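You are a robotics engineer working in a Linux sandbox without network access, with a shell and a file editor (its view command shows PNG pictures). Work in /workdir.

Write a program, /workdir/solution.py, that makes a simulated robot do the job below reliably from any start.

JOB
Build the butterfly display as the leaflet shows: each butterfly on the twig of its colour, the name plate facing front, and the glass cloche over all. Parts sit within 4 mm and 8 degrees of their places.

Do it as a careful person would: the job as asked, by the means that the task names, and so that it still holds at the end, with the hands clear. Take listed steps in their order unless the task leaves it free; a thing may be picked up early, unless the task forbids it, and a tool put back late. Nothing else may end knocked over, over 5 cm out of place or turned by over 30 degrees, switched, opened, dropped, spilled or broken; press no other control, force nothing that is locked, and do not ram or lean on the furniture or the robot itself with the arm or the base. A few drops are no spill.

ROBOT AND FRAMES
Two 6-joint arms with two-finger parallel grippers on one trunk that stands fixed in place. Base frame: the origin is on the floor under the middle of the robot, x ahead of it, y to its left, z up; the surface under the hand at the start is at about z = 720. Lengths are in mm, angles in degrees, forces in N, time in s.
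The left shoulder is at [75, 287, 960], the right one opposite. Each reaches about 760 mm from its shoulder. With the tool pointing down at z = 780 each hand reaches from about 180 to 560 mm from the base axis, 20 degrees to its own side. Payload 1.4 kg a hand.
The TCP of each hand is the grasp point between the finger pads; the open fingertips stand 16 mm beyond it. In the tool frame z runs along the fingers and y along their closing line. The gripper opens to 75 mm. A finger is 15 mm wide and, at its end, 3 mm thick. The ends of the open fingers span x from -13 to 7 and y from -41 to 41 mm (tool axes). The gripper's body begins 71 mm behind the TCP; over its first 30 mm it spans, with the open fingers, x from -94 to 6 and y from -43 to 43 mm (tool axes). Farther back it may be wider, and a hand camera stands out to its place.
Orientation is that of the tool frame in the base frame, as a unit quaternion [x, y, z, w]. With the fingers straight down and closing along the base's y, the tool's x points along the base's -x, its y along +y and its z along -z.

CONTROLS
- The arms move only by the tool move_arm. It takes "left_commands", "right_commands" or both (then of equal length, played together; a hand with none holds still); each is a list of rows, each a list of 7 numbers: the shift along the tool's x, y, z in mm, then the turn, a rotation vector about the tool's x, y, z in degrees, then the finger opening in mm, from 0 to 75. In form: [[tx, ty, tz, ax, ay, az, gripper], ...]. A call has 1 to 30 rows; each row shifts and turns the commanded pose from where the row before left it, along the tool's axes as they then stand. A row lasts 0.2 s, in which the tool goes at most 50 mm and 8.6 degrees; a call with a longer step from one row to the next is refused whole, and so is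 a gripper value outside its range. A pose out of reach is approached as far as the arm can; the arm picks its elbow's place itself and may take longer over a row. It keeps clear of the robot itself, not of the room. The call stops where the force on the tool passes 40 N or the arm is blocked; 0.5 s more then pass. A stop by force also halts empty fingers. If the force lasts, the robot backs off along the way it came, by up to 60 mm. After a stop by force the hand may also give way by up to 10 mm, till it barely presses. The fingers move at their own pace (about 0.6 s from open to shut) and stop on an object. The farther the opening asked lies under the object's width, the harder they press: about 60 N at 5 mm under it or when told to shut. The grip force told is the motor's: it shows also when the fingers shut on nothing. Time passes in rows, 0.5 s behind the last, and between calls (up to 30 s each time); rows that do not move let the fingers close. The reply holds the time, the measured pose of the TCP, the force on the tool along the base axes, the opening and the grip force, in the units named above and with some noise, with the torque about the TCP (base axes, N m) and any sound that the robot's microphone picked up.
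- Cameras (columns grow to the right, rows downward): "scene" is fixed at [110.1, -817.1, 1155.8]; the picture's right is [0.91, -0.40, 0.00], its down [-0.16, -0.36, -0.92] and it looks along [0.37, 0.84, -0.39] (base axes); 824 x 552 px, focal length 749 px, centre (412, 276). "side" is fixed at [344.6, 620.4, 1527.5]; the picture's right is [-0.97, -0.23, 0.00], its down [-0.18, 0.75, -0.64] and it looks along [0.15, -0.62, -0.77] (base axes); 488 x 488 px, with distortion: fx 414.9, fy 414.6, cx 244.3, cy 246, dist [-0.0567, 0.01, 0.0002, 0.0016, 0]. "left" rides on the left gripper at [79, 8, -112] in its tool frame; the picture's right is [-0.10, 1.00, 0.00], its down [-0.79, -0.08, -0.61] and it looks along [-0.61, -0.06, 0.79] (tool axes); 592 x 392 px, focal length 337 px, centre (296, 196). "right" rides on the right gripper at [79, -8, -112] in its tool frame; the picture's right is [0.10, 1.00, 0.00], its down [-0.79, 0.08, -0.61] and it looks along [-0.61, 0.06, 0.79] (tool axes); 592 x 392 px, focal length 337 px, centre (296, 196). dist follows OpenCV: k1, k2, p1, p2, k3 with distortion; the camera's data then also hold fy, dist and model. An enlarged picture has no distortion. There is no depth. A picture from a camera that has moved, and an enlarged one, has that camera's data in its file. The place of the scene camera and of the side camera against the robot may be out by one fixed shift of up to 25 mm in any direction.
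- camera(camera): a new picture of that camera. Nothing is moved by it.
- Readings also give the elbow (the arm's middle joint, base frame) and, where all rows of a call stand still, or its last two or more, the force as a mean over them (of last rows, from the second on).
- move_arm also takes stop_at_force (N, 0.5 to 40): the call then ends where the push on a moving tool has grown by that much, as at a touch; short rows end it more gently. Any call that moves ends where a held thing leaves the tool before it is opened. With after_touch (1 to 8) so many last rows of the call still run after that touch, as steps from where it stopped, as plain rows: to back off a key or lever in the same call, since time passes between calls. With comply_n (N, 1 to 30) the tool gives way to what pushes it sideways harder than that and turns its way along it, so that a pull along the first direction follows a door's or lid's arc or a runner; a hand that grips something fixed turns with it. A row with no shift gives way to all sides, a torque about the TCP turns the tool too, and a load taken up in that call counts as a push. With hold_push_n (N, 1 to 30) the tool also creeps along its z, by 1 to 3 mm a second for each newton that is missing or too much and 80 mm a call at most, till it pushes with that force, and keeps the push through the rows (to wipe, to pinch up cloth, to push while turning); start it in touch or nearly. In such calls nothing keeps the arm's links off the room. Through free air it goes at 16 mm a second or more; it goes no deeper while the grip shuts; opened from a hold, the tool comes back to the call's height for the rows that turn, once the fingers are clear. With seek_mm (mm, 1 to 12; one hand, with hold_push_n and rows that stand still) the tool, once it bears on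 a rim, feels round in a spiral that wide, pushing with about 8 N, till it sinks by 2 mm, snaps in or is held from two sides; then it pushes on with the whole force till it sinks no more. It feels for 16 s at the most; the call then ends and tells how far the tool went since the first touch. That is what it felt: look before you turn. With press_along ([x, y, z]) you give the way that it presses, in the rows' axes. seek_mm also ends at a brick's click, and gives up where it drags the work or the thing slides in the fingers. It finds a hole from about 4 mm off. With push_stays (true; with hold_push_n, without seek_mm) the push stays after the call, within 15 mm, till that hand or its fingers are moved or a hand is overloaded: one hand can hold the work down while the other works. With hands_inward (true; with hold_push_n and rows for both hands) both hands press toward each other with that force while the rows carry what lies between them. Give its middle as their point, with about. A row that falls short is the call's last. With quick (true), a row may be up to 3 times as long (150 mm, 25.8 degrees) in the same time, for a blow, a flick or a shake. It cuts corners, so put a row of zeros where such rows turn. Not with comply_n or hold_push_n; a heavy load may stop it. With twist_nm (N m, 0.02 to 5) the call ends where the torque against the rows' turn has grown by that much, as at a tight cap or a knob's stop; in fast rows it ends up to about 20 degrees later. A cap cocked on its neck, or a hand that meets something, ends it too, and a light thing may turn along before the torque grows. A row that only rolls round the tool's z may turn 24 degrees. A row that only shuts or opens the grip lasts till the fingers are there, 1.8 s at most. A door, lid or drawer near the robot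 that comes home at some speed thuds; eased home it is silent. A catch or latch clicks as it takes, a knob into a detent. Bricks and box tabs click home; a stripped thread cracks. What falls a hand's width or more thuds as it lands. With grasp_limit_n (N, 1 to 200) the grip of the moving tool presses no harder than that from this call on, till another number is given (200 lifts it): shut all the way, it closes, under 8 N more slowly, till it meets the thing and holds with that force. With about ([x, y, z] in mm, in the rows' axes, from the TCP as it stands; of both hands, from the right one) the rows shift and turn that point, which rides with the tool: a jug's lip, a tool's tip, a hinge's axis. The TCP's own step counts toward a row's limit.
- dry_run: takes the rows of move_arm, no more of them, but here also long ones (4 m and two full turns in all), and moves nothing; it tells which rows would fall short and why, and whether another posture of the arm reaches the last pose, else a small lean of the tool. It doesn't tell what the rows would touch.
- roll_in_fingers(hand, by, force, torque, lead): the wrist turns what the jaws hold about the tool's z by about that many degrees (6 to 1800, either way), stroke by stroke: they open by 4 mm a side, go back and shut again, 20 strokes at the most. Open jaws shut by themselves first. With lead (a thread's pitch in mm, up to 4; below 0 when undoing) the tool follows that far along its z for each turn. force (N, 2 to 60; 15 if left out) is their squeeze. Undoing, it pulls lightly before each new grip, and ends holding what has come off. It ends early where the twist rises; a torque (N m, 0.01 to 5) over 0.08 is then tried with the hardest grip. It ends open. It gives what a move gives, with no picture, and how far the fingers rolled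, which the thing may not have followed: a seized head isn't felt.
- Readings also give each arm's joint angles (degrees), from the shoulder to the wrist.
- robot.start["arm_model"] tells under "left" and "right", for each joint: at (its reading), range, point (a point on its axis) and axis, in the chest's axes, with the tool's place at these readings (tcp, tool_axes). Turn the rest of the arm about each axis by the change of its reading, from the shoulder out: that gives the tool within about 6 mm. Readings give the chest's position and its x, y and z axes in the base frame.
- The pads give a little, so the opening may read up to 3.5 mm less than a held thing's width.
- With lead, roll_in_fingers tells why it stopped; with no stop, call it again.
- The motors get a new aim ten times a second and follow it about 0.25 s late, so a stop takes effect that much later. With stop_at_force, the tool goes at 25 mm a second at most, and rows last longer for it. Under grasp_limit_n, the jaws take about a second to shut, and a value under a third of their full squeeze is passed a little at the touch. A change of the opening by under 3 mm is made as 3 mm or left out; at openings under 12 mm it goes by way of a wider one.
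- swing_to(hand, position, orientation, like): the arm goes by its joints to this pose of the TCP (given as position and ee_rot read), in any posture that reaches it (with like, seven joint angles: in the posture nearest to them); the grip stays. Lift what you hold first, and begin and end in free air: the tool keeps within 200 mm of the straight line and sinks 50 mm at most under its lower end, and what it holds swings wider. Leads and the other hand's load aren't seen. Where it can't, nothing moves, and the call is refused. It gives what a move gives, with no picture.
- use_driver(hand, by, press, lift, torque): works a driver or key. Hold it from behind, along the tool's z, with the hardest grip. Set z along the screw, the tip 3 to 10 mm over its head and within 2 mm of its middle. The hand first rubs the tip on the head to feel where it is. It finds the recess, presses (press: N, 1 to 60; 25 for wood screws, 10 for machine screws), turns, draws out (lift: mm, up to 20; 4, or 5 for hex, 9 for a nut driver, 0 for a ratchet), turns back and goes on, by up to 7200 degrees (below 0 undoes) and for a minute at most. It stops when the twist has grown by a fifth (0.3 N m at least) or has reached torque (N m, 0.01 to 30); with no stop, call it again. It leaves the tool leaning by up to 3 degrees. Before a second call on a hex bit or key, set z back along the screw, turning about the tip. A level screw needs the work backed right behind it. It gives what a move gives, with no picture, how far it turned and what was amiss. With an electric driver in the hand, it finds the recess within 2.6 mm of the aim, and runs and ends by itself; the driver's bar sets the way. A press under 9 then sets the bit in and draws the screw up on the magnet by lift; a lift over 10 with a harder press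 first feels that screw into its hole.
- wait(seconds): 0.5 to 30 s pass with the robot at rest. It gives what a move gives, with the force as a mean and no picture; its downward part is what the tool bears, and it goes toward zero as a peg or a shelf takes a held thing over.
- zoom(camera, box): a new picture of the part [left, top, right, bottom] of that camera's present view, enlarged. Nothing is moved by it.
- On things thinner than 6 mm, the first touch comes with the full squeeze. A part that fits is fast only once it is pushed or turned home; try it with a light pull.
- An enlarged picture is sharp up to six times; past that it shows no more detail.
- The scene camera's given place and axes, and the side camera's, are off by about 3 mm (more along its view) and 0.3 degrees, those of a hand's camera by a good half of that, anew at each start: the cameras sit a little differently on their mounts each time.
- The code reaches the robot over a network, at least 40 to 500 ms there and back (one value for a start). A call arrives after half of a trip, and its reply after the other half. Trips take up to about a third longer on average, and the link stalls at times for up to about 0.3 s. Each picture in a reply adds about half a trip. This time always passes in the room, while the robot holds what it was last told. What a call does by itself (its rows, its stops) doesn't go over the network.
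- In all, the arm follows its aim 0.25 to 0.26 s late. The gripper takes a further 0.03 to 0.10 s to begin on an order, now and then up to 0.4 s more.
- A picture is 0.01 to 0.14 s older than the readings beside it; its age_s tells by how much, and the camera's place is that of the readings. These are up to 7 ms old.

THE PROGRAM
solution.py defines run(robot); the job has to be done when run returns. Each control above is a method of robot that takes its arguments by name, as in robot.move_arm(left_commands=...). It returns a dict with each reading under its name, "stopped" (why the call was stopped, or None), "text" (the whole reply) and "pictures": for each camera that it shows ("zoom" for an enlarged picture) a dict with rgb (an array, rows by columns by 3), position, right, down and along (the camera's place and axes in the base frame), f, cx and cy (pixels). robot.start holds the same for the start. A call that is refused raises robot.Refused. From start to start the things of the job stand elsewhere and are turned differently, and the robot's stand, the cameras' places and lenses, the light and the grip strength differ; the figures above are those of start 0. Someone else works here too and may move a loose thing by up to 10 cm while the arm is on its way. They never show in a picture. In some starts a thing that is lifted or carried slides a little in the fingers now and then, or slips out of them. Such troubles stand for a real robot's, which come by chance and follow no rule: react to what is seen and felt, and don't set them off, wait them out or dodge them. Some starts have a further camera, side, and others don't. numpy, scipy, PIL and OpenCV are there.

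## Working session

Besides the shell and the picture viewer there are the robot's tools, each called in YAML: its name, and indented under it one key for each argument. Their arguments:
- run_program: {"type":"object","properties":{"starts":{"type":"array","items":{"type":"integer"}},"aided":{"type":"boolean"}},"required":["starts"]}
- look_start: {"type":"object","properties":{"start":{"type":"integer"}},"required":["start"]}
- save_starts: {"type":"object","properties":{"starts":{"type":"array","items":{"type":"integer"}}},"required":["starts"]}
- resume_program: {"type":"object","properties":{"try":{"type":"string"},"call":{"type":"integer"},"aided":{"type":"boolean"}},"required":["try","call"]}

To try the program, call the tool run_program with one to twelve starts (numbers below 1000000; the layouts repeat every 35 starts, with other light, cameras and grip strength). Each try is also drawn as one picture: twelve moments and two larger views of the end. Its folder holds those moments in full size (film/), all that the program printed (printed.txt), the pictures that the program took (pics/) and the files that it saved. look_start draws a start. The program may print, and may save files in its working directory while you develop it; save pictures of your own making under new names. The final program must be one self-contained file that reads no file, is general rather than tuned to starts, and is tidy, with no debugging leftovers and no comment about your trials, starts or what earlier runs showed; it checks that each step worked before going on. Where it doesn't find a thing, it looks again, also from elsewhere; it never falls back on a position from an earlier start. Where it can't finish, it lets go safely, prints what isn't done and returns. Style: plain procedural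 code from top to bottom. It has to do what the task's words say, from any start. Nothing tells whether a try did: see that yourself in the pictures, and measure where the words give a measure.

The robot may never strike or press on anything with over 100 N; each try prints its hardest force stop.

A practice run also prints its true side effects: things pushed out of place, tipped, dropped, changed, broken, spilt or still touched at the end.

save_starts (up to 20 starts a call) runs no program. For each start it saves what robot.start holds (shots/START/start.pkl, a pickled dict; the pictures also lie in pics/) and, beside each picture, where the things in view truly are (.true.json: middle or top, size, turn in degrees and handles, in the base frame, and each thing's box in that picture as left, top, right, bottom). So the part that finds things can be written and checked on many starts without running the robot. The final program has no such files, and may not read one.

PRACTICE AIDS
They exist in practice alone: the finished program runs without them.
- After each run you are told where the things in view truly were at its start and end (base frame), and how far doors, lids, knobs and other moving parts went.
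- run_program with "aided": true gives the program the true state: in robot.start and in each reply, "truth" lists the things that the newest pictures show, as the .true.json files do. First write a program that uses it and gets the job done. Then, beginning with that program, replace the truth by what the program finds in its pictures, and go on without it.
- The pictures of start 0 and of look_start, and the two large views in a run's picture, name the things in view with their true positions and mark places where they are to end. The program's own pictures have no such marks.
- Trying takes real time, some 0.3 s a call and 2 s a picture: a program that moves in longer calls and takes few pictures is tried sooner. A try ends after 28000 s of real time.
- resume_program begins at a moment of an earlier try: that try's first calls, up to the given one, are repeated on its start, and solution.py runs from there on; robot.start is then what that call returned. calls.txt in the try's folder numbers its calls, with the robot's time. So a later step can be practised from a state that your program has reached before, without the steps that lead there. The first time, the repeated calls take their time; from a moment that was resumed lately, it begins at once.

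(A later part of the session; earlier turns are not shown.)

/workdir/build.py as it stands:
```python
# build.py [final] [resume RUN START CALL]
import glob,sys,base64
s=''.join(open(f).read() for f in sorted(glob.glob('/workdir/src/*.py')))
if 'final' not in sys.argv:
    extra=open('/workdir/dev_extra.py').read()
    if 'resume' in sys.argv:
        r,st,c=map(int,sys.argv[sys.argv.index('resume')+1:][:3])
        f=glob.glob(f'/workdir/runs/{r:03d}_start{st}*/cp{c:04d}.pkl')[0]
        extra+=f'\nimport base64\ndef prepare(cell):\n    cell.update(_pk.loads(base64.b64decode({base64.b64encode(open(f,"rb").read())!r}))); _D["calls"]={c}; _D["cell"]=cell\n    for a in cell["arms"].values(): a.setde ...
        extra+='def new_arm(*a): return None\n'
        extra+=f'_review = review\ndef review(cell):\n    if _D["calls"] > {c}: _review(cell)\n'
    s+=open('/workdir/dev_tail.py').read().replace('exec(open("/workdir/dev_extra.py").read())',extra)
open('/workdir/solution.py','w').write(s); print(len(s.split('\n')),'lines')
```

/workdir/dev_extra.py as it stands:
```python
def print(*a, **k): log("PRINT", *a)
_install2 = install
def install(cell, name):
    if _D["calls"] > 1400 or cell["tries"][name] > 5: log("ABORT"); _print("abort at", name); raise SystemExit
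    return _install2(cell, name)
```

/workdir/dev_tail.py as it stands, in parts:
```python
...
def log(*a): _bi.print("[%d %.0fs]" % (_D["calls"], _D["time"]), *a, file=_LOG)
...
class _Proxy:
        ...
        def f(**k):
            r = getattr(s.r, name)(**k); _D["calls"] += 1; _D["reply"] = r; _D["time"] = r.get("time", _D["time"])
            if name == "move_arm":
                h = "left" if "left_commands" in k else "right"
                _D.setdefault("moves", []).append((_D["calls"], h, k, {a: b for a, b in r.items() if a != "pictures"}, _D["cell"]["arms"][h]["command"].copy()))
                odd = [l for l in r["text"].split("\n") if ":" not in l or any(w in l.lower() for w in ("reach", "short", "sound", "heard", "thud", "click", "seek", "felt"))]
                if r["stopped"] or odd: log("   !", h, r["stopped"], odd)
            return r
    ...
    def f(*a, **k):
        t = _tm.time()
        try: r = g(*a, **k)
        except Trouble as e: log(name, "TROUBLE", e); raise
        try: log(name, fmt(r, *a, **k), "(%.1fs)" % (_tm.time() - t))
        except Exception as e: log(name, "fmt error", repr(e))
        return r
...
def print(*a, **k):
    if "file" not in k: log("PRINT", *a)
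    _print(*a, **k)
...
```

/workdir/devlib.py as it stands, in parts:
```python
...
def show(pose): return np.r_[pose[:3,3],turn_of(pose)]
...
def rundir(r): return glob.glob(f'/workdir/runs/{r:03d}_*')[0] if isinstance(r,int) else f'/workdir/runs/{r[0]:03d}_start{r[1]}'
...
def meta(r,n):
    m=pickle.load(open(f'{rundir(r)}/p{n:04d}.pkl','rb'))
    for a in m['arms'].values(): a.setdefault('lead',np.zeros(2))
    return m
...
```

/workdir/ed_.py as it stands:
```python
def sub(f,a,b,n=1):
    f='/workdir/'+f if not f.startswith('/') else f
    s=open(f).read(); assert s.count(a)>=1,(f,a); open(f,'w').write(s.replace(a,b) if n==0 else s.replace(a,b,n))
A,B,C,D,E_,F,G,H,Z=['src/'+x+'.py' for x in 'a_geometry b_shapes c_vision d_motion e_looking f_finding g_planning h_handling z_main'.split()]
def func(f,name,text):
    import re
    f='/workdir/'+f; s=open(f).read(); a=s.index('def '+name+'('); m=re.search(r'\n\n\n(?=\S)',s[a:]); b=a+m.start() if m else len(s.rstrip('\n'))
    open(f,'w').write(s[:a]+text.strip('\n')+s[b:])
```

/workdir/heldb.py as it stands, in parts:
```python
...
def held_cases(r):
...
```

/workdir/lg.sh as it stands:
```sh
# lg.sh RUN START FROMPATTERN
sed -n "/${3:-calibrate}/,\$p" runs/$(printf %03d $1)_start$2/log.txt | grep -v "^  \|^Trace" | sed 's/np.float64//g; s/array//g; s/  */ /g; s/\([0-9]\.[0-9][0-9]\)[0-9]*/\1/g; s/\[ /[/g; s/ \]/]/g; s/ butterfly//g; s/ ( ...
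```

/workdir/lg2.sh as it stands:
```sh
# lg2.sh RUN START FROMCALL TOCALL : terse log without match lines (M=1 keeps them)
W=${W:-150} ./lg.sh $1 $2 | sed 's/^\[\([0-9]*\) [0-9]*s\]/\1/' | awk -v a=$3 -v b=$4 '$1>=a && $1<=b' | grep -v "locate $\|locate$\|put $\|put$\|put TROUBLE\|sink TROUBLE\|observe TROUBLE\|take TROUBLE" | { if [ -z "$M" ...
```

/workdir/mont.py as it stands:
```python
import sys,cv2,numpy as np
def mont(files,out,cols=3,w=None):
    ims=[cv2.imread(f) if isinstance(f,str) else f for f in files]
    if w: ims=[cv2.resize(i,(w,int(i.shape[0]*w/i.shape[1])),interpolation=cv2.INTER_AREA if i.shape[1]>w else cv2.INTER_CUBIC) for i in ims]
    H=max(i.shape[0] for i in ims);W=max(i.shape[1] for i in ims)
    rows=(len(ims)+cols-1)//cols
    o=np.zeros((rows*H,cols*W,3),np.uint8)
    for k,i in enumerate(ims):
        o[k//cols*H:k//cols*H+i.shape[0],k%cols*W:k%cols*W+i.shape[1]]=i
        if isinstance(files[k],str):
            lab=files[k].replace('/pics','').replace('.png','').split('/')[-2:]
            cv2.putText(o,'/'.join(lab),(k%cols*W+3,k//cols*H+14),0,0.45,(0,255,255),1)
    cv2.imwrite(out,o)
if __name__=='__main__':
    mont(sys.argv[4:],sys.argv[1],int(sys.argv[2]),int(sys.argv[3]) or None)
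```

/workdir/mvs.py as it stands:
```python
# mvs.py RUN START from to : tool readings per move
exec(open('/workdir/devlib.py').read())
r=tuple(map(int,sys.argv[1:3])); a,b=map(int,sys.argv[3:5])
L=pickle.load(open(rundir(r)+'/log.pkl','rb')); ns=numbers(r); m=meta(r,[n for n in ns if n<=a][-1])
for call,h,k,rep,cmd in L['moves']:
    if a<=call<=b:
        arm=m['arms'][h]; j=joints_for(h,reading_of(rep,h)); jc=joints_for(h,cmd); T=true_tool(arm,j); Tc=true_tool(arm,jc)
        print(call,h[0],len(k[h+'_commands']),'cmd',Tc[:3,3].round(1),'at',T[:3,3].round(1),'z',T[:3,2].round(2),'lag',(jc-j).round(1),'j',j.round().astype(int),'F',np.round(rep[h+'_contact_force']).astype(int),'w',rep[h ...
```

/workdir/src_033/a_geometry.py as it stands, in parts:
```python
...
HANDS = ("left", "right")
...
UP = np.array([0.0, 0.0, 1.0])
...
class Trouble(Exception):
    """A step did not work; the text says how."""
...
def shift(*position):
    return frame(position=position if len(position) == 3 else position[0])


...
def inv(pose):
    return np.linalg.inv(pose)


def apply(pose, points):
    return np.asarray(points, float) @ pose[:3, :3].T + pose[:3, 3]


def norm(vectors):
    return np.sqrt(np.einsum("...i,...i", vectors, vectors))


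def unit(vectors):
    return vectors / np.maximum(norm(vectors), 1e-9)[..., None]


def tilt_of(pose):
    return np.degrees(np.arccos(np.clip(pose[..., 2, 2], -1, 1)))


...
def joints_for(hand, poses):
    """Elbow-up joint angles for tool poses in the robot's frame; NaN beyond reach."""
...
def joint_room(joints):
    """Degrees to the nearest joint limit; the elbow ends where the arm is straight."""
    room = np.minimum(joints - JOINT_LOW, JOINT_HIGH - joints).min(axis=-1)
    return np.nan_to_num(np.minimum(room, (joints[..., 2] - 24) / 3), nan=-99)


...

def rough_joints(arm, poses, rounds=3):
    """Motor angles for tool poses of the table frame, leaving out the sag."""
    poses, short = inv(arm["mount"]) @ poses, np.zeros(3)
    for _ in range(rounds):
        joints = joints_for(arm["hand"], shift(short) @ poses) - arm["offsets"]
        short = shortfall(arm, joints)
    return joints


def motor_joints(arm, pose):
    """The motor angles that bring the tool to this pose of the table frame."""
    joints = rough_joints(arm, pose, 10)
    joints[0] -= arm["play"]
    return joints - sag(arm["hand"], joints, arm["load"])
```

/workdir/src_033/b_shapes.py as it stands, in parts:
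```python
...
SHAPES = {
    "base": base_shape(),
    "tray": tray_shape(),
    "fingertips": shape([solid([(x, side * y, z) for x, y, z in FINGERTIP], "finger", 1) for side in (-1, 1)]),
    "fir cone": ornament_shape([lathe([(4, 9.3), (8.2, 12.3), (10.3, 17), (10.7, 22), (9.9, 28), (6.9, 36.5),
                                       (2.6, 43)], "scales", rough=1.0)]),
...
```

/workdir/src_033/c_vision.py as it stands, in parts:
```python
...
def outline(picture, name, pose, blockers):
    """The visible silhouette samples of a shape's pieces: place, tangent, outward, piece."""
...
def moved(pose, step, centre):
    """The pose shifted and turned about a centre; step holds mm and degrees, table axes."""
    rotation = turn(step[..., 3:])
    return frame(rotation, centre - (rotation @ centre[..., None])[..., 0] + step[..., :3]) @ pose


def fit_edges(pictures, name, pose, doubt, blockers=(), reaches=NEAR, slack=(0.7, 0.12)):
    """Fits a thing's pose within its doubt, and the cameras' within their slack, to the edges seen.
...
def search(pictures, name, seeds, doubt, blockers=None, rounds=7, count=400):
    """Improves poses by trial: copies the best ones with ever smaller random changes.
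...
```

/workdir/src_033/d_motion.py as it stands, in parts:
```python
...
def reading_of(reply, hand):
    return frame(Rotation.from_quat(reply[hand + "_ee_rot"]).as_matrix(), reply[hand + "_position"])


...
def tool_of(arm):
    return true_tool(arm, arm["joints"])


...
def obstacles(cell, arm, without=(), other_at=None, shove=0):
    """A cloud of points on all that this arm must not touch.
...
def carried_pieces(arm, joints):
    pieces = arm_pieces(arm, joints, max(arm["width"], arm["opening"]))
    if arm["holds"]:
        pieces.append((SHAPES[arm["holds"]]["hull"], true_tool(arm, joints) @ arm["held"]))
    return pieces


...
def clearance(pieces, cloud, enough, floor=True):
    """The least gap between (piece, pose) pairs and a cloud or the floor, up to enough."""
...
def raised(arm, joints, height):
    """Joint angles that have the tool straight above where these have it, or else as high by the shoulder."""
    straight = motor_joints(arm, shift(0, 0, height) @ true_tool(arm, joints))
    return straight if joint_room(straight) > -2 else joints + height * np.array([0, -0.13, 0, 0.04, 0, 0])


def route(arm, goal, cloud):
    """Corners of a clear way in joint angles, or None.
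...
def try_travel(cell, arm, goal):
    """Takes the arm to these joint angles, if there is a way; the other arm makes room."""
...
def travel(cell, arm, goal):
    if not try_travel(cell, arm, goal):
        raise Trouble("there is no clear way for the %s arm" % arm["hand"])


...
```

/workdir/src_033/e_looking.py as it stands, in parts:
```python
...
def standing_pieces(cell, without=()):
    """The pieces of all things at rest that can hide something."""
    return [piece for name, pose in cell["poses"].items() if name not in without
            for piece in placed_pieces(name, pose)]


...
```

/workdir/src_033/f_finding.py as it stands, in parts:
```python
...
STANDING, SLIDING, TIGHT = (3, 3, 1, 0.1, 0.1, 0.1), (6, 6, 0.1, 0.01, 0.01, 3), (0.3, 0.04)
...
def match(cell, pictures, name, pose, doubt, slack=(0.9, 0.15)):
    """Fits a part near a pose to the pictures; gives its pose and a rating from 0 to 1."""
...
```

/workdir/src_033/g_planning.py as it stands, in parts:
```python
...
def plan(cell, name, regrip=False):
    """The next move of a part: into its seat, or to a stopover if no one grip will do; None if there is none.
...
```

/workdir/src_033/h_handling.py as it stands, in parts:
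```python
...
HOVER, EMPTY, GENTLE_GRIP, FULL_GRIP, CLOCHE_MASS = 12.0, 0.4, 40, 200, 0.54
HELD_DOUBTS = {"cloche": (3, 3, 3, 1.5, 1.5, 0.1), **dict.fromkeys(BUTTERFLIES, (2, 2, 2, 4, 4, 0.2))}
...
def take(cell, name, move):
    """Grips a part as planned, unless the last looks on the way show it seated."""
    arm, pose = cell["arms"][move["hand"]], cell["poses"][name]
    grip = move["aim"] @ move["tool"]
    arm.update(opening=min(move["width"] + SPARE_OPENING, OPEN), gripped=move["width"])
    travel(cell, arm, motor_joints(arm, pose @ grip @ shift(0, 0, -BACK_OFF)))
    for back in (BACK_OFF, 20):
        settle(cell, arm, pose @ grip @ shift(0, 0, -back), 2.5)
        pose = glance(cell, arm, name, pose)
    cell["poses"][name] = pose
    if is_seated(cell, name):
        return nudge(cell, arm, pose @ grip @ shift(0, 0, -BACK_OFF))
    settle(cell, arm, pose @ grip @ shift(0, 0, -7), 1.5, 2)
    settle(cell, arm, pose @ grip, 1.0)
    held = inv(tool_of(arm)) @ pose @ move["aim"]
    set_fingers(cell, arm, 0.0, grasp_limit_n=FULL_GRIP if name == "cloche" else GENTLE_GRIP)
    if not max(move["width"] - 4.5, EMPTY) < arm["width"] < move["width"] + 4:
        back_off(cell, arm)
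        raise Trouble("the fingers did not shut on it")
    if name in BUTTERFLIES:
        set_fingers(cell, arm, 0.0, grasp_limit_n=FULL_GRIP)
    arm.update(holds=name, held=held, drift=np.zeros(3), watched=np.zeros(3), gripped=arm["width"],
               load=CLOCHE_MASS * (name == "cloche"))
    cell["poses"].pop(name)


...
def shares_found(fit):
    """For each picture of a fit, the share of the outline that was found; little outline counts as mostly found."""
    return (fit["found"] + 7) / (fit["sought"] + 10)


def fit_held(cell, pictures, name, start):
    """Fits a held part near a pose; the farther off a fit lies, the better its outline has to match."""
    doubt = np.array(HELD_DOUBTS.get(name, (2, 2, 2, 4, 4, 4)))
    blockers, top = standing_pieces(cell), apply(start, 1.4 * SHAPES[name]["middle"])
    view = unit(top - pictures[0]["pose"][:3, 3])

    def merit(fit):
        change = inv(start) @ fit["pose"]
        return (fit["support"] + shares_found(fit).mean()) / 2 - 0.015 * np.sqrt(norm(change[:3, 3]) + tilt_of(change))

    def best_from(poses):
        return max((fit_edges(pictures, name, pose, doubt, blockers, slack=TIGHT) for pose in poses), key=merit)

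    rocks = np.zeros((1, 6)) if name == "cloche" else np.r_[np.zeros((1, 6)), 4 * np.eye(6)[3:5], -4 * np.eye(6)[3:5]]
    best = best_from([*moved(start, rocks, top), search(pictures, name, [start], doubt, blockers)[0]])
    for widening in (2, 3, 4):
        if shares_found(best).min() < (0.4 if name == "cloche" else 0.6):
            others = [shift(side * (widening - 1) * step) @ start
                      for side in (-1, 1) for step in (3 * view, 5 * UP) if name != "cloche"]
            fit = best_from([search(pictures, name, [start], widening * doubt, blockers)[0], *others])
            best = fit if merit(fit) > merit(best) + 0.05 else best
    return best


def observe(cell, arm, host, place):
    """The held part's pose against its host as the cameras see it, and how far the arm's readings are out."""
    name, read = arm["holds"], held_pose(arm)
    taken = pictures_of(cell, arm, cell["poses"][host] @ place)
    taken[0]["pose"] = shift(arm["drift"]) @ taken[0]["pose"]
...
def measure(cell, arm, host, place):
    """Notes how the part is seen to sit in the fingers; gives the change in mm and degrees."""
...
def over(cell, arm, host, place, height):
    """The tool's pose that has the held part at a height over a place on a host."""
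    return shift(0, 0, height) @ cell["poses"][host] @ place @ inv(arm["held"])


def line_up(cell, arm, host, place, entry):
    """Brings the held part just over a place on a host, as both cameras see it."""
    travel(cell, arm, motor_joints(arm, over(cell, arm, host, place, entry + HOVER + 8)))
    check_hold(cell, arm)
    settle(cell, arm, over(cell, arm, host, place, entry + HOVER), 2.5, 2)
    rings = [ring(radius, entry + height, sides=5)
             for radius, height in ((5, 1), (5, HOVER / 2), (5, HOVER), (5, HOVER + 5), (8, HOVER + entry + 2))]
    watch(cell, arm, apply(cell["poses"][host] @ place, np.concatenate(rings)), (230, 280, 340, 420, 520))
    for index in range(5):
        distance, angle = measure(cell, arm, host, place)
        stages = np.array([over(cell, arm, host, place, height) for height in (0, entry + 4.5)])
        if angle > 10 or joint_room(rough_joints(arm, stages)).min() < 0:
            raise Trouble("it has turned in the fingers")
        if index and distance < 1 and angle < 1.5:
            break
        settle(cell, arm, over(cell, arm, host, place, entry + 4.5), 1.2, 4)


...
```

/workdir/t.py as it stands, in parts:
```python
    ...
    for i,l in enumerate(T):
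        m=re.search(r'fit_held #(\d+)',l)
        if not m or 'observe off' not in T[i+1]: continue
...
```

```bash
cd /workdir && export OMP_NUM_THREADS=1 && python3 - <<'EOF'
exec(open('/workdir/ed_.py').read())
func(H,'fit_held','''
def fit_held(cell, pictures, name, start):
    """Fits a held part near a pose; the farther off a fit lies, the better its outline has to match.

    Outline that a fit puts out of sight counts as not found.
    """
    doubt, small = np.array(HELD_DOUBTS.get(name, (2, 2, 2, 4, 4, 4))), name != "cloche"
    blockers, top = standing_pieces(cell), apply(start, 1.4 * SHAPES[name]["middle"])
    expected = [0.8 * len(outline(picture, name, start, blockers)[0]) for picture in pictures]

    def merit(fit):
        change, share = inv(start) @ fit["pose"], fit["found"].sum() / (fit["sought"].sum() + 10)
        return share + shares_found(fit).mean() - 0.04 * np.sqrt(norm(change[:3, 3]) + tilt_of(change))

    def best_from(poses, widening):
        poses = [*poses, search(pictures, name, [start], widening * doubt, blockers)[0]]
        fits = [fit_edges(pictures, name, pose, doubt, blockers, slack=TIGHT) for pose in poses]
        return max((dict(fit, sought=np.maximum(fit["sought"], expected)) for fit in fits), key=merit)

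    rocked = moved(start, np.r_[4 * np.eye(6)[3:5], -4 * np.eye(6)[3:5]], top)
    along_view = shift(np.outer((-8, -4, 4, 8), unit(top - pictures[0]["pose"][:3, 3]))) @ start
    best = best_from([start, *rocked, *along_view] if small else [start], 1)
    for widening in (2, 3, 4):
        if shares_found(best).min() < (0.6 if small else 0.4):
            fit = best_from(shift(np.outer((-5, 5), (widening - 1) * UP)) @ start if small else [], widening)
            best = fit if merit(fit) > merit(best) + 0.1 else best
    return best
''')
sub(H,"rocked = moved(start","tipped = moved(start"); sub(H,"[start, *rocked, *along_view]","[start, *tipped, *along_view]")
sub(H,"""    for index in range(5):
        distance, angle = measure(cell, arm, host, place)
""","""    held, levels = arm["held"], []
    for index in range(5):
        distance, angle = measure(cell, arm, host, place)
        levels.append((cell["poses"][host] @ place)[2, 3])
        if levels[-1] < levels[0] - 2:
            arm["held"] = held
            raise Trouble("it presses on the %s" % host)
""")
sub(H,"""    held = inv(tool_of(arm)) @ pose @ move["aim"]
""","")
sub(H,"""    arm.update(holds=name, held=held, drift=np.zeros(3), watched=np.zeros(3), gripped=arm["width"],
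               load=CLOCHE_MASS * (name == "cloche"))""","""    arm.update(holds=name, held=inv(tool_of(arm)) @ pose @ move["aim"], drift=np.zeros(3), watched=np.zeros(3),
               gripped=arm["width"], load=CLOCHE_MASS * (name == "cloche"))""")
EOF
M=1 W=170 ./lg2.sh 34 70 118 160; python3 mvs.py 34 70 126 138 | cut -c1-170
```

```text
118 registered #13 [117, 118] base s0.96 tilt 0.0 yaw 0.0 [0.4 0.2 -0.1] [0.5 -0.4 0.3]
118 match #14 [117, 118] fir cone [-34.3 -43.5 -9.4 0.8 1.3 130.2] d[-0.3 -0.5 -0.7 -0.7 1. 0.2] r0.81 s0.84
118 is_seated fir cone True [-0.3 -0.5 -0.7 0.8 1.3 130.2]
118 ===== snail
124 match #15 [120, 122, 124] snail [-62.8 317.2 -36.9 -1.1 1. -47.4] d[-1.2 -0.4 0.2 -0.4 1.2 -3.4] r0.83 s0.90
124 match #16 [120, 122, 124] snail [-62.9 317.1 -36.7 -1.1 0.9 -48.9] d[-0.2 -0.1 0.1 -0. -0.1 -1.5] r0.83 s0.89
124 match #17 [120, 122, 124] snail [-62.7 317.3 -37.2 -1.5 1.3 -44.1] d[-0.3 -0.1 -0.3 -1.5 1.3 -44.1] r0.83 s0.90
124 match #18 [120, 122, 124] snail [-79.1 314.7 -19.8 21.7 88.5 33.5] d[2.1 -2.7 0.7 34.5 9.5 9.9] r0.59 s0.49
124 match #19 [120, 122, 124] snail [-77.8 309.1 -23.6 -0.2 79.3 45.] d[0.9 1.1 -3.1 25.4 7.9 1.8] r0.56 s0.42
124 match #20 [120, 122, 124] snail [-71.3 303.4 -24.5 -69.9 -63. -126.9] d[0.5 2.2 -4. 81.2 122.6 33.1] r0.58 s0.47
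124 match #21 [120, 122, 124] snail [-63.8 297.9 -19.9 -43.5 84.3 97.1] d[-1.5 -0.7 0.7 1.9 32.7 2.7] r0.53 s0.41
124 match #22 [120, 122, 124] snail [-54.5 299.2 -16.1 -89.3 51. 83.7] d[-1.6 -1.9 4.5 -5.2 -8.4 -4.9] r0.53 s0.39
124 match #23 [120, 122, 124] snail [-45.7 306.9 -20.9 -92.2 6.7 95.3] d[0.3 -1.1 -0.4 24. -12.2 -9.8] r0.57 s0.45
124 match #24 [120, 122, 124] snail [-42.8 316.3 -18.6 -86.9 -43.7 91.2] d[0.7 -1.1 1.9 58.4 -4.7 -12.2] r0.59 s0.46
124 match #25 [120, 122, 124] snail [-44.5 325.6 -17.3 -59.1 -78.2 90.] d[1.6 -1.2 3.2 78.4 34. -17.5] r0.56 s0.46
124 match #26 [120, 122, 124] snail [-50.9 332.4 -24.6 78. 14.9 -84.9] d[2. -1.3 -4.1 -25.2 -17.7 -1.6] r0.57 s0.49
124 match #27 [120, 122, 124] snail [-60.6 335.6 -23.9 65.4 33.9 -60.3] d[1.8 -0.6 -3.4 -13.7 -26.2 -0.3] r0.60 s0.52
124 match #28 [120, 122, 124] snail [-71.8 334. -18.6 90.8 -52.9 98.6] d[-0. 0.3 1.9 -92.5 147.5 -15.1] r0.55 s0.42
124 match #29 [120, 122, 124] snail [-78.6 324.6 -21.6 34.3 74.1 2.5] d[0.1 -2.3 -1.1 23.2 -12.1 10.3] r0.52 s0.37
124 is_seated snail False [-28.6 317.3 -28. 0. 0. -48.9]
128 match #30 [126, 128] cloche [58.4 351.1 -35.9 0.1 0.1 -0.] d[1.6 0.2 -0.4 0.1 0.1 -0.] r0.56 s0.79
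128 plan snail merit -3 left [1 2 17] y70 p40
132 match #31 [132] snail [-61.8 316.7 -36.3 -0.1 0.1 -49.2] d[0.8 -0.6 0.4 -0.1 0.1 -0.3] r0.77 s0.80
136 PRINT snail: the left hand met something
136 ===== snail
142 match #32 [138, 140, 142] snail [-62.6 316.9 -36.7 -0.8 1.2 -49.1] d[0. -0.4 0.1 -0.3 1.4 -0.2] r0.84 s0.90
142 match #33 [138, 140, 142] snail [-62.6 316.9 -36.7 -0.9 1.2 -49.3] d[0. 0. -0. -0. 0. -0.1] r0.84 s0.89
142 match #34 [138, 140, 142] snail [-62.4 317. -37.1 -1. 1.4 -45.8] d[-0.2 0. -0.4 -1. 1.4 -45.8] r0.84 s0.91
142 match #35 [138, 140, 142] snail [-78.8 318. -20.1 -17.8 87.5 -22.9] d[2.2 1. 0.2 -25.7 7.1 -5.1] r0.60 s0.48
142 match #36 [138, 140, 142] snail [-77. 308.8 -21.3 76.5 73.9 111.5] d[1.5 1.2 -1. 102.7 56.8 11.6] r0.58 s0.48
142 match #37 [138, 140, 142] snail [-70.8 301.5 -21.7 -59.7 -97.6 -136.4] d[0.8 0.8 -1.4 61.8 104.3 19.2] r0.53 s0.39
142 match #38 [138, 140, 142] snail [-63.3 297.9 -19.5 -71.2 49.4 46.9] d[-1.1 -0.3 0.8 -2.9 -26. -9.1] r0.54 s0.39
142 match #39 [138, 140, 142] snail [-54.4 300. -18.3 -87.3 29. 62.3] d[-1.6 -0.8 2. 10.2 -30.8 -12.2] r0.52 s0.36
142 match #40 [138, 140, 142] snail [-44.6 307.5 -22.5 -70.6 -35.3 46.4] d[1.3 -0.1 -2.2 76. -44. -21.5] r0.61 s0.50
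142 match #41 [138, 140, 142] snail [-40.5 318.1 -17.6 -108. -30.7 107.2] d[2.8 1.1 2.7 33.3 -8.2 -4.1] r0.57 s0.44
142 match #42 [138, 140, 142] snail [-45.4 327. -21.1 86.4 -24.6 -74.1] d[0.4 0.6 -0.7 -51.9 -29. 6.9] r0.57 s0.49
142 match #43 [138, 140, 142] snail [-52. 333.3 -22. 70.9 -22.3 -24.9] d[0.7 0. -1.7 -52.3 -74.5 18.] r0.54 s0.44
142 match #44 [138, 140, 142] snail [-61.2 336.4 -22. 57.7 52.2 -83.1] d[0.9 0.6 -1.7 -12.1 1. -6.2] r0.52 s0.40
142 match #45 [138, 140, 142] snail [-69.9 333.5 -24.1 51.4 57.2 -27.3] d[1.6 0.2 -3.8 8. -24.7 6.8] r0.56 s0.40
142 match #46 [138, 140, 142] snail [-78.6 323.3 -22.5 -7.5 82.4 -40.3] d[-0.2 -3.1 -2.2 -27.2 11. 6.1] r0.56 s0.43
142 is_seated snail False [-27.9 317.1 -28.4 0. 0. -45.8]
146 match #47 [144, 146] cloche [48.8 291.6 -37.1 0. 0. 0.] d[0.9 -0. -0.4 0. 0. 0.] r0.58 s0.77
146 plan snail merit -4 left [3 1 17] y20 p50
151 match #48 [151] snail [-59.8 314.7 -36.6 0.1 0.1 -45.8] d[2.2 -2.4 0.5 0.1 0. 0.] r0.75 s0.85
153 match #49 [153] snail [-59.6 314.4 -36.7 0.2 0.1 -45.8] d[2.5 -1.6 -0.8 0. 0. -0.] r0.66 s0.78
153 is_seated snail False [-28.3 315.9 -27.4 0.2 0.1 -45.8]
156 take width 21.0
127 l 10 cmd [-77.  355.4 216.6] at [-77.2 352.8 214.5] z [ 0.23 -0.   -0.97] lag [ 0.5  0.  -0.5  0.5 -0.2  0.3] j [ 0 16 86 64  1  1] F [ 6 -1  3] w 31.7 
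129 l 8 cmd [-95.2 305.4  26.8] at [-95.1 305.5  28.9] z [ 0.6   0.23 -0.76] lag [-0.2  0.5  0.1 -0.5  0.5 -0.3] j [-15  15 143 -13  24 -29] F [ 1 -1  0] w 35.7 
130 l 3 cmd [-97.6 305.   19.8] at [-99.1 304.7  21.1] z [ 0.59  0.24 -0.77] lag [ 0.1  0.5  0.  -0.8 -0.   0.4] j [-16  16 143 -14  24 -30] F [-1  0  1] w 35.7 
131 l 4 cmd [-91.7 304.6  27.6] at [-93.4 304.5  25.3] z [ 0.6   0.23 -0.77] lag [ 0.1 -0.3 -0.1  0.   0.   0.3] j [-16  16 142 -13  24 -30] F [ 0  0 -2] w 35.7 
133 l 6 cmd [-79.5 311.4   5.7] at [-78.3 307.9   9.9] z [ 0.61  0.22 -0.76] lag [ 0.5  0.9 -0.5  0.7 -0.   0.2] j [-14  22 141 -19  23 -28] F [-7 -1  5] w 35.7 
134 l 3 cmd [-81.6 314.    3. ] at [-75.7 307.4  10.2] z [ 0.61  0.22 -0.76] lag [ 0.7  1.  -0.2  1.2  0.1  0.4] j [-14  22 140 -19  22 -28] F [-6 -1  6] w 35.7 
135 l 3 cmd [-86.9 317.7  -0.5] at [-75.9 308.1   9.8] z [ 0.61  0.22 -0.76] lag [0.9 1.1 0.3 1.6 0.4 0.4] j [-14  22 140 -19  22 -28] F [-5 -1  5] w 35.7 
136 l 5 cmd [-93.7 304.6  26.4] at [-92.4 303.3  24.5] z [ 0.6   0.23 -0.77] lag [ 0.1 -0.7  0.5 -0.1  0.1  0. ] j [-16  17 142 -13  24 -30] F [ 0  0 -1] w 35.7 
137 l 6 cmd [-168.9  319.6  134.4] at [-170.9  318.1  132.2] z [ 0.39 -0.   -0.92] lag [ 0.4 -0.1 -0.4  0.1 -0.1  0.4] j [ -8 -10 133  33   4  -7] F [ 2 -2 -2] w 35.7 
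```

```bash
cd /workdir && export OMP_NUM_THREADS=1 && W=150 ./lg2.sh 34 88 405 430; python3 mvs.py 34 88 421 428 | cut -c1-170; W=150 ./lg2.sh 34 88 495 516;  W=150 ./lg2.sh 34 88 905 925; python3 mvs.py 34 88 909 917 | cut -c1-170
```

```text
407 #127 lower branch s0.85 tilt 1.1 yaw 0.6
407 is_seated blue True [0.2 -0. -0.3 -0.7 -1. -1.5]
407 ===== white
411 is_seated white False [-142.7 -330. -53.2 -0.5 -0.4 -0.6]
411 plan white merit -40 right [0 0 18] y79 p45
415 is_seated white False [-145.2 -329.2 -54.4 -0.6 -0.5 -0.5]
423 take width 10.4
425 PRINT white: there is no clear way for the right arm; trying again
425 plan white merit -20 right [0 0 19] y79 p45
425 PRINT white: there is no clear way for the right arm; trying again
425 plan white merit -20 right [0 0 19] y79 p45
425 PRINT white: there is no clear way for the right arm; trying again
425 plan white merit -20 right [0 0 19] y79 p45
425 PRINT white: there is no clear way for the right arm; trying again
425 plan white merit -20 right [0 0 19] y79 p45
425 PRINT white: there is no clear way for the right arm; trying again
425 plan white merit -53 right [0 0 19] y79 p45 STOP [-95. -305. -31. 0. 0. -80.]
430 #132 tray s0.89 tilt 0.0 yaw 0.0
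430 fit_held #133 s0.85 d[0.3 0.9 0.9 0.3 0.2 0.]
430 off [2. 2.8 26.4 0. 0.3 -0.3]
421 r 3 cmd [ -98.9 -316.5   -5.3] at [ -99.2 -316.    -4.5] z [ 0.13  0.69 -0.71] lag [-0.1  0.5 -0.6  0.5  0.1 -0.1] j [ -22   49   91   48   43 -109] F [-1  2  0] w 26
422 r 2 cmd [ -98.9 -316.5   -5.3] at [ -99.6 -316.    -4.7] z [ 0.12  0.69 -0.71] lag [-0.1  0.4 -0.5  0.3  0.2  0.1] j [ -22   49   91   48   43 -109] F [0 0 0] w 10.4 
423 r 2 cmd [ -98.9 -316.5   -5.3] at [ -99.6 -316.    -4.7] z [ 0.12  0.69 -0.71] lag [-0.1  0.4 -0.5  0.3  0.2  0.1] j [ -22   49   91   48   43 -109] F [0 1 0] w 10.4 
424 r 5 cmd [ -97.2 -317.2   14.9] at [ -98.4 -316.3   12.5] z [ 0.12  0.69 -0.71] lag [-0.1 -0.6  0.4 -0.6  0.2  0.3] j [ -22   47   89   51   43 -109] F [ 0  0 -1] w 10
425 r 4 cmd [ -99.1 -316.7   32.4] at [ -99.6 -315.8   29.8] z [ 0.13  0.69 -0.71] lag [-0.1 -0.4 -0.   0.1  0.1  0. ] j [ -22   44   90   53   43 -109] F [ 0 -1 -1] w 10
426 r 22 cmd [-106.8 -305.8   26.5] at [-106.  -306.9   27.5] z [ 0.71 -0.01 -0.71] lag [ 0.2  0.   0.1  0.1 -0.1  0. ] j [-11  21 139 -29   7 -10] F [-3 -1  2] w 10.4 
427 r 3 cmd [-105.9 -304.    20.2] at [-105.6 -305.    20.5] z [ 0.7  -0.01 -0.71] lag [ 0.2  0.   0.   0.1 -0.2  0.1] j [-10  23 139 -31   6 -10] F [ 0 -1  1] w 10.4 
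428 l 9 cmd [-152.8 -116.6   66.8] at [-152.8 -117.1   67.4] z [ 0.24 -0.76 -0.61] lag [ 0.1  0.1  0.   0.  -0.3  0.1] j [-49  46  87  -5 -21  15] F [-5  6  2] w 37.0 
496 is_seated green False [6.3 -115.8 -53.4 -0.5 0. -1.2]
496 plan green merit -43 right [0 -1 20] y79 p40
503 is_seated green False [6.7 -114.1 -54.4 -0.4 -0.4 -2.1]
509 take width 10.4
511 PRINT green: there is no clear way for the right arm; trying again
511 plan green merit -23 right [0 -1 20] y79 p40
516 #166 lower branch s0.81 tilt 0.6 yaw 1.9
516 fit_held #167 s0.62 d[-0.3 -4.4 1.6 -3.2 -0.2 0.1]
516 off [-2.6 -0.7 26.7 -3.5 -0.4 0.5]
910 #333 upper branch s0.76 tilt 1.2 yaw -0.5
910 fit_held #334 s0.78 d[0.1 0.2 0.5 -0.3 -0.1 0.]
910 off [0.5 -0.8 4.4 0.6 0.7 0.]
914 #335 upper branch s0.79 tilt 0.8 yaw -0.6
914 fit_held #336 s0.79 d[-0.9 -0. -0.1 -0.6 1.6 -0.]
914 off [0.7 -0.5 0.7 -1.3 1.3 -0.1]
914 sink [1.6 0.2 0.2]
916 PRINT purple: a pose is out of the right arm's reach
916 ===== purple
921 #337 upper branch s0.82 tilt 0.4 yaw -0.5
921 is_seated purple True [-0.2 0.4 0. 3.1 1.1 3.9]
921 ===== teal
925 is_seated teal False [-40.8 -301.9 -106.6 -0.5 -0. 0.6]
925 plan teal merit -20 right [0 -1 20] y-101 p-20
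911 r 4 cmd [  5.5  -7.4 125.9] at [  6.7  -7.2 128.7] z [ 0.03  0.35 -0.94] lag [ 0.1 -1.3  3.3 -2.   0.1  0.2] j [ 16  60  39  69  19 115] F [-1  0  0] w 10.4 
912 r 3 cmd [  5.3  -6.8 130. ] at [  6.7  -7.  127.3] z [ 0.04  0.35 -0.94] lag [ 0.1 -1.1  1.5 -0.6  0.1  0.1] j [ 16  59  41  67  19 116] F [3 1 1] w 10.4 
915 r 2 cmd [  5.3  -6.8 130. ] at [  5.9  -7.1 130. ] z [ 0.03  0.35 -0.94] lag [ 0.1 -1.2  2.3 -1.5  0.1  0.2] j [ 16  59  40  68  19 115] F [-2 -1 -1] w 22.6 
916 r 4 cmd [  5.3 -13.3 138.7] at [  5.7 -12.  140.2] z [ 0.03  0.34 -0.94] lag [-0.2 -0.5  1.4 -0.8  0.4 -0.2] j [ 16  60  37  71  18 115] F [-1 -1  0] w 22.6 
917 l 12 cmd [-187.9  355.1  385.8] at [-188.2  355.6  384.3] z [ 0.64  0.04 -0.77] lag [-0.2  0.2 -0.6  0.3  0.2  0.1] j [ 0 -9 78 70  0  0] F [-2  0 -4] w 24.1 
```

```bash
cd /workdir && export OMP_NUM_THREADS=1 && cat > t.py <<'EOF'
exec(open('/workdir/devlib.py').read())
r=(34,88); L=pickle.load(open(rundir(r)+'/log.pkl','rb'))
for call,n,name in ((425,429,'white butterfly'),(511,515,'green butterfly')):
    M=meta(r,n); cell=dict(arms=M['arms'],poses=M['poses'],done=['fir cone','snail','toadstool','name plate','lower branch','blue butterfly'],tries={name:1})
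    rep=[m for m in L['moves'] if m[0]==call][0][3]
    for h in HANDS: cell['arms'][h]['joints']=joints_for(h,reading_of(rep,h))
    arm=cell['arms']['right']; mv=plan(cell,name); place=inv(cell['poses']['lower branch'])@mv['end']
    cloud=obstacles(cell,arm,other_at=cell['arms']['left']['joints'])
    for hgt in (0,16,32,50,80):
        goal=motor_joints(arm,over(cell,arm,'lower branch',place,hgt)); P=carried_pieces(arm,goal)
        print(hgt,goal.round(),joint_room(goal).round(1),np.round([clearance([p],cloud,30) for p in P]))
    goal=motor_joints(arm,over(cell,arm,'lower branch',place,32))
    print('start',arm['joints'].round(),np.round([clearance([p],cloud,30) for p in carried_pieces(arm,arm['joints'])]))
    for hgt in (42,84): print(raised(arm,arm['joints'],hgt).round(),np.round([clearance([p],cloud,30) for p in carried_pieces(arm,raised(arm,arm['joints'],hgt))]))
    for k in range(3):
        t=time.time(); c=route(arm,goal,cloud); print(c and len(c),time.time()-t)
EOF
python3 t.py
```

```text
0 [ 19.  69.  39.  40.  38. -56.] 4.9 [ 3. 15. 27. 30.  2.  5. 11. 30. 30. 30. 15. 30. 30. 30. -3.]
16 [ 19.  70.  34.  45.  38. -56.] 3.3 [12. 26. 27. 30. 12. 13. 23. 30. 30. 30. 26. 30. 30. 30.  4.]
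32 [nan nan nan nan nan nan] -99.0 [30 30 30 30 30 30 30 30 30 30 30 30 30 30 30]
50 [nan nan nan nan nan nan] -99.0 [30 30 30 30 30 30 30 30 30 30 30 30 30 30 30]
80 [nan nan nan nan nan nan] -99.0 [30 30 30 30 30 30 30 30 30 30 30 30 30 30 30]
start [ -22.   44.   90.   53.   43. -109.] [24. 30. 30. 30. 24. 30. 30. 30. 30. 30. 30. 30. 30. 30. 13.]
[ -22.   40.   87.   60.   43. -109.] [30 30 30 30 30 30 30 30 30 30 30 30 30 30 30]
[ -22.   37.   82.   68.   43. -109.] [30 30 30 30 30 30 30 30 30 30 30 30 30 30 30]Traceback (most recent call last):
  File "/workdir/t.py", line 16, in <module>
    t=time.time(); c=route(arm,goal,cloud); print(c and len(c),time.time()-t)
                     ~~~~~^^^^^^^^^^^^^^^^
  File "/workdir/src/d_motion.py", line 226, in route
    if is_clear(*ends):
       ~~~~~~~~^^^^^^^
  File "/workdir/src/d_motion.py", line 220, in is_clear
    for joints in RANDOM.permutation(leg(begin, end, 14)):
                                     ~~~^^^^^^^^^^^^^^^^
  File "/workdir/src/d_motion.py", line 202, in leg
    return np.linspace(start, end, int(np.abs(end - start) @ LEVERS / spacing) + 2)
                                   ~~~^^^^^^^^^^^^^^^^^^^^^^^^^^^^^^^^^^^^^^^^
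ValueError: cannot convert float NaN to integer
```

```bash
cd /workdir && export OMP_NUM_THREADS=1 && python3 - <<'EOF'
exec(open('/workdir/ed_.py').read())
sub(A,"def rough_joints(arm, poses, rounds=3):","def rough_joints(arm, poses, rounds=6):")
sub(H,"""    travel(cell, arm, motor_joints(arm, over(cell, arm, host, place, entry + HOVER + 8)))
    check_hold""","""    if not try_travel(cell, arm, motor_joints(arm, over(cell, arm, host, place, entry + HOVER + 8))):
        travel(cell, arm, motor_joints(arm, over(cell, arm, host, place, entry + HOVER)))
    check_hold""")
EOF
cat > t.py <<'EOF'
exec(open('/workdir/heldb.py').read().split("if __name__")[0])
for r,ks in (((34,74),range(145,160)),((34,70),[117]),((27,45),[108]),((34,88),[152,293,303,305]),((33,86),[71,155,254,256])):
  for c,load in held_cases(r):
    if c['k'] in ks:
        cell,arm,ps,start,tool=load(); t=time.time(); f=fit_held(cell,ps,c['name'],start); print(r,c['k'],show(inv(start)@f['pose']).round(1),(inv(tool)@f['pose'])[:3,3].round(1),f['found'],f['sought'],'%.2fs'%(time.time()-t))
EOF
python3 t.py; python3 sinks.py 2>&1 | tail -5; cat sinks.py
```

```text
(34, 74) 145 [ 1.  -0.8  2.3 -1.1 -0.6 -0.1] [ 0.9 -0.4 30.3] [113.  27.] [143.  34.] 0.16s
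(34, 74) 147 [-0.3  0.   0.4  2.  -0.2  0.1] [ 1.1 -0.1 29.9] [113.  15.] [143.  35.] 0.37s
(34, 74) 149 [-0.   0.1 -0.   0.6 -0.   0. ] [ 1. -0. 30.] [117.  13.] [144.  37.] 0.38s
(34, 74) 151 [ 0.4  0.6 -0.8  0.7 -0.5  0.1] [ 4.7 -1.  23. ] [111.   0.] [150.   0.] 0.15s
(34, 74) 153 [ 0.2  2.4 -3.9 -0.6 -0.4  0. ] [ 2.2 -1.3 26.9] [104.  13.] [148.  19.] 0.16s
(34, 74) 155 [-1.5  5.  -7.2 -0.2  0.7 -0.1] [ 1.4 -0.5 29.9] [92. 46.] [145.  57.] 0.17s
(34, 74) 157 [-1.2 -1.1  0.1 -2.1  1.6 -0. ] [ 6.8  1.5 12.1] [113.   0.] [147.   0.] 0.15s
(34, 74) 159 [-0.2  0.1  0.4  0.  -0.3 -0. ] [ 6.4  1.7 11.7] [114.   0.] [147.    0.8] 0.15s
(34, 70) 117 [-0.6 -4.5  4.1  0.1 -0.2  0. ] [10.5  0.1 26.2] [131.  53.] [141.  76.] 0.21s
(27, 45) 108 [-0.8 -3.2  2.2  0.4 -0.2 -0. ] [12.7 -0.3 26. ] [113.  70.] [158.  80.] 0.25s
(34, 88) 152 [ 0.1 -3.8  1.8  1.  -0.8  0.1] [15.2 -0.3 22.9] [143.  58.] [169.  70.] 0.23s
(34, 88) 293 [ 0.9  1.4  3.   4.2 -0.7 -0.2] [ 5.8 -0.1 30.2] [93. 43.] [146.  80.] 0.52s
(34, 88) 303 [ 1.3 -2.1 -0.  -1.7 -1.7 -0. ] [ 9.5 -1.6 27.5] [72. 37.] [135.  50.] 0.51s
(34, 88) 305 [ 1.1 -2.   0.4 -1.9 -2.2 -0. ] [ 9.3 -1.4 27.2] [75. 35.] [121.  38.] 0.21s
(33, 86) 71 [ 1.8 -1.1 -1.8 -1.9 -2.9 -0.5] [-4.6 -3.  29.3] [43. 88.] [ 52. 109.] 0.15s
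(33, 86) 155 [-0.3  2.4 -2.7  2.1 -1.5  0.1] [ 1.8  0.4 33.5] [98.  9.] [126.  15.] 0.17s
(33, 86) 254 [-0.3 -0.1  4.9 -0.7  0.2  0. ] [-2.7 -0.1 29.2] [ 98. 110.] [134. 152.] 0.24s
(33, 86) 256 [-0.1  0.3 -0.8 -0.  -0.  -0. ] [-4.7  1.8 29.7] [ 94. 110.] [141. 153.] 0.24s
# sinks.py RUN/START... : pin path by the readings in each sink (failed ones, or all with ALL=1)
exec(open('/workdir/devlib.py').read())
import re
for a in sys.argv[1:]:
    r=tuple(map(int,a.split('/'))); L=pickle.load(open(rundir(r)+'/log.pkl','rb'))['moves']; T=open(rundir(r)+'/log.txt').read().split('\n'); ns=numbers(r)
    obs=[(int(l[1:].split()[0]),list(map(float,re.search(r'off \[(.*?)\]',l)[1].split()))) for l in T if '] observe off' in l]
    for l in T:
        if '] sink' not in l or (not os.environ.get('ALL') and 'TROUBLE' not in l): continue
        end=int(l[1:].split()[0]); M=meta(r,[n for n in ns if n<=end][-1]); h=[h for h in HANDS if M['arms'][h]['holds']][0]; name=M['arms'][h]['holds']; entry=SEATS[name][2]
        if os.environ.get('N','') not in name: continue
        c0=[c for c,o in obs if c<=end and o[2]>entry+1][-1]; M=meta(r,[n for n in ns if n>c0][0]); arm=M['arms'][h]; seat=seat_of(M,name); out=[]
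        for call,hh,k,rep,cmd in L:
            if c0-3<call<=end and hh==h:
                p=(inv(seat)@true_tool(arm,joints_for(h,reading_of(rep,h)))@arm['held'])[:3,3]; out.append('(%.1f %.1f %.1f)'%(p[0],p[1],p[2]-entry))
        print(a,end,name[:4],'FAIL' if 'TROUBLE' in l else 'ok',''.join(out),'seen',[np.round(np.array(o[:3])-[0,0,entry],1).tolist() for c,o in obs if c0<c<=end])
```

```bash
cd /workdir && export OMP_NUM_THREADS=1 && python3 build.py && wc -l solution.py && timeout 500 python3 dry.py 26/37 2>&1 | tail -15
```

```text
2423 lines
2422 solution.py
s/026_start37/cp0077.pkl 22s calls 404 rows 2740 pics 269: fir  -2l y-90 p40 | snai -3l y20 p40 | toad -36l y0 p130 ->STOP[-150.  111.  -26.] t77 | toad -2r y0 p60 | name -1r y90 p0 | lowe 0r y0 p30 | blue -5r y-90 p-15 | whit -9r y-90 p-20 | gree -10r y-101 p-5 | oran -9r y101 p-5 | uppe -6r y90 p60 | pink -14r y79 p35 | yell -8r y-90 p0 | purp -8r y-90 p-15 | teal -8r y-101 p-15 | red  -7r y-90 p-5 | cloc -3l y-60 p75
```

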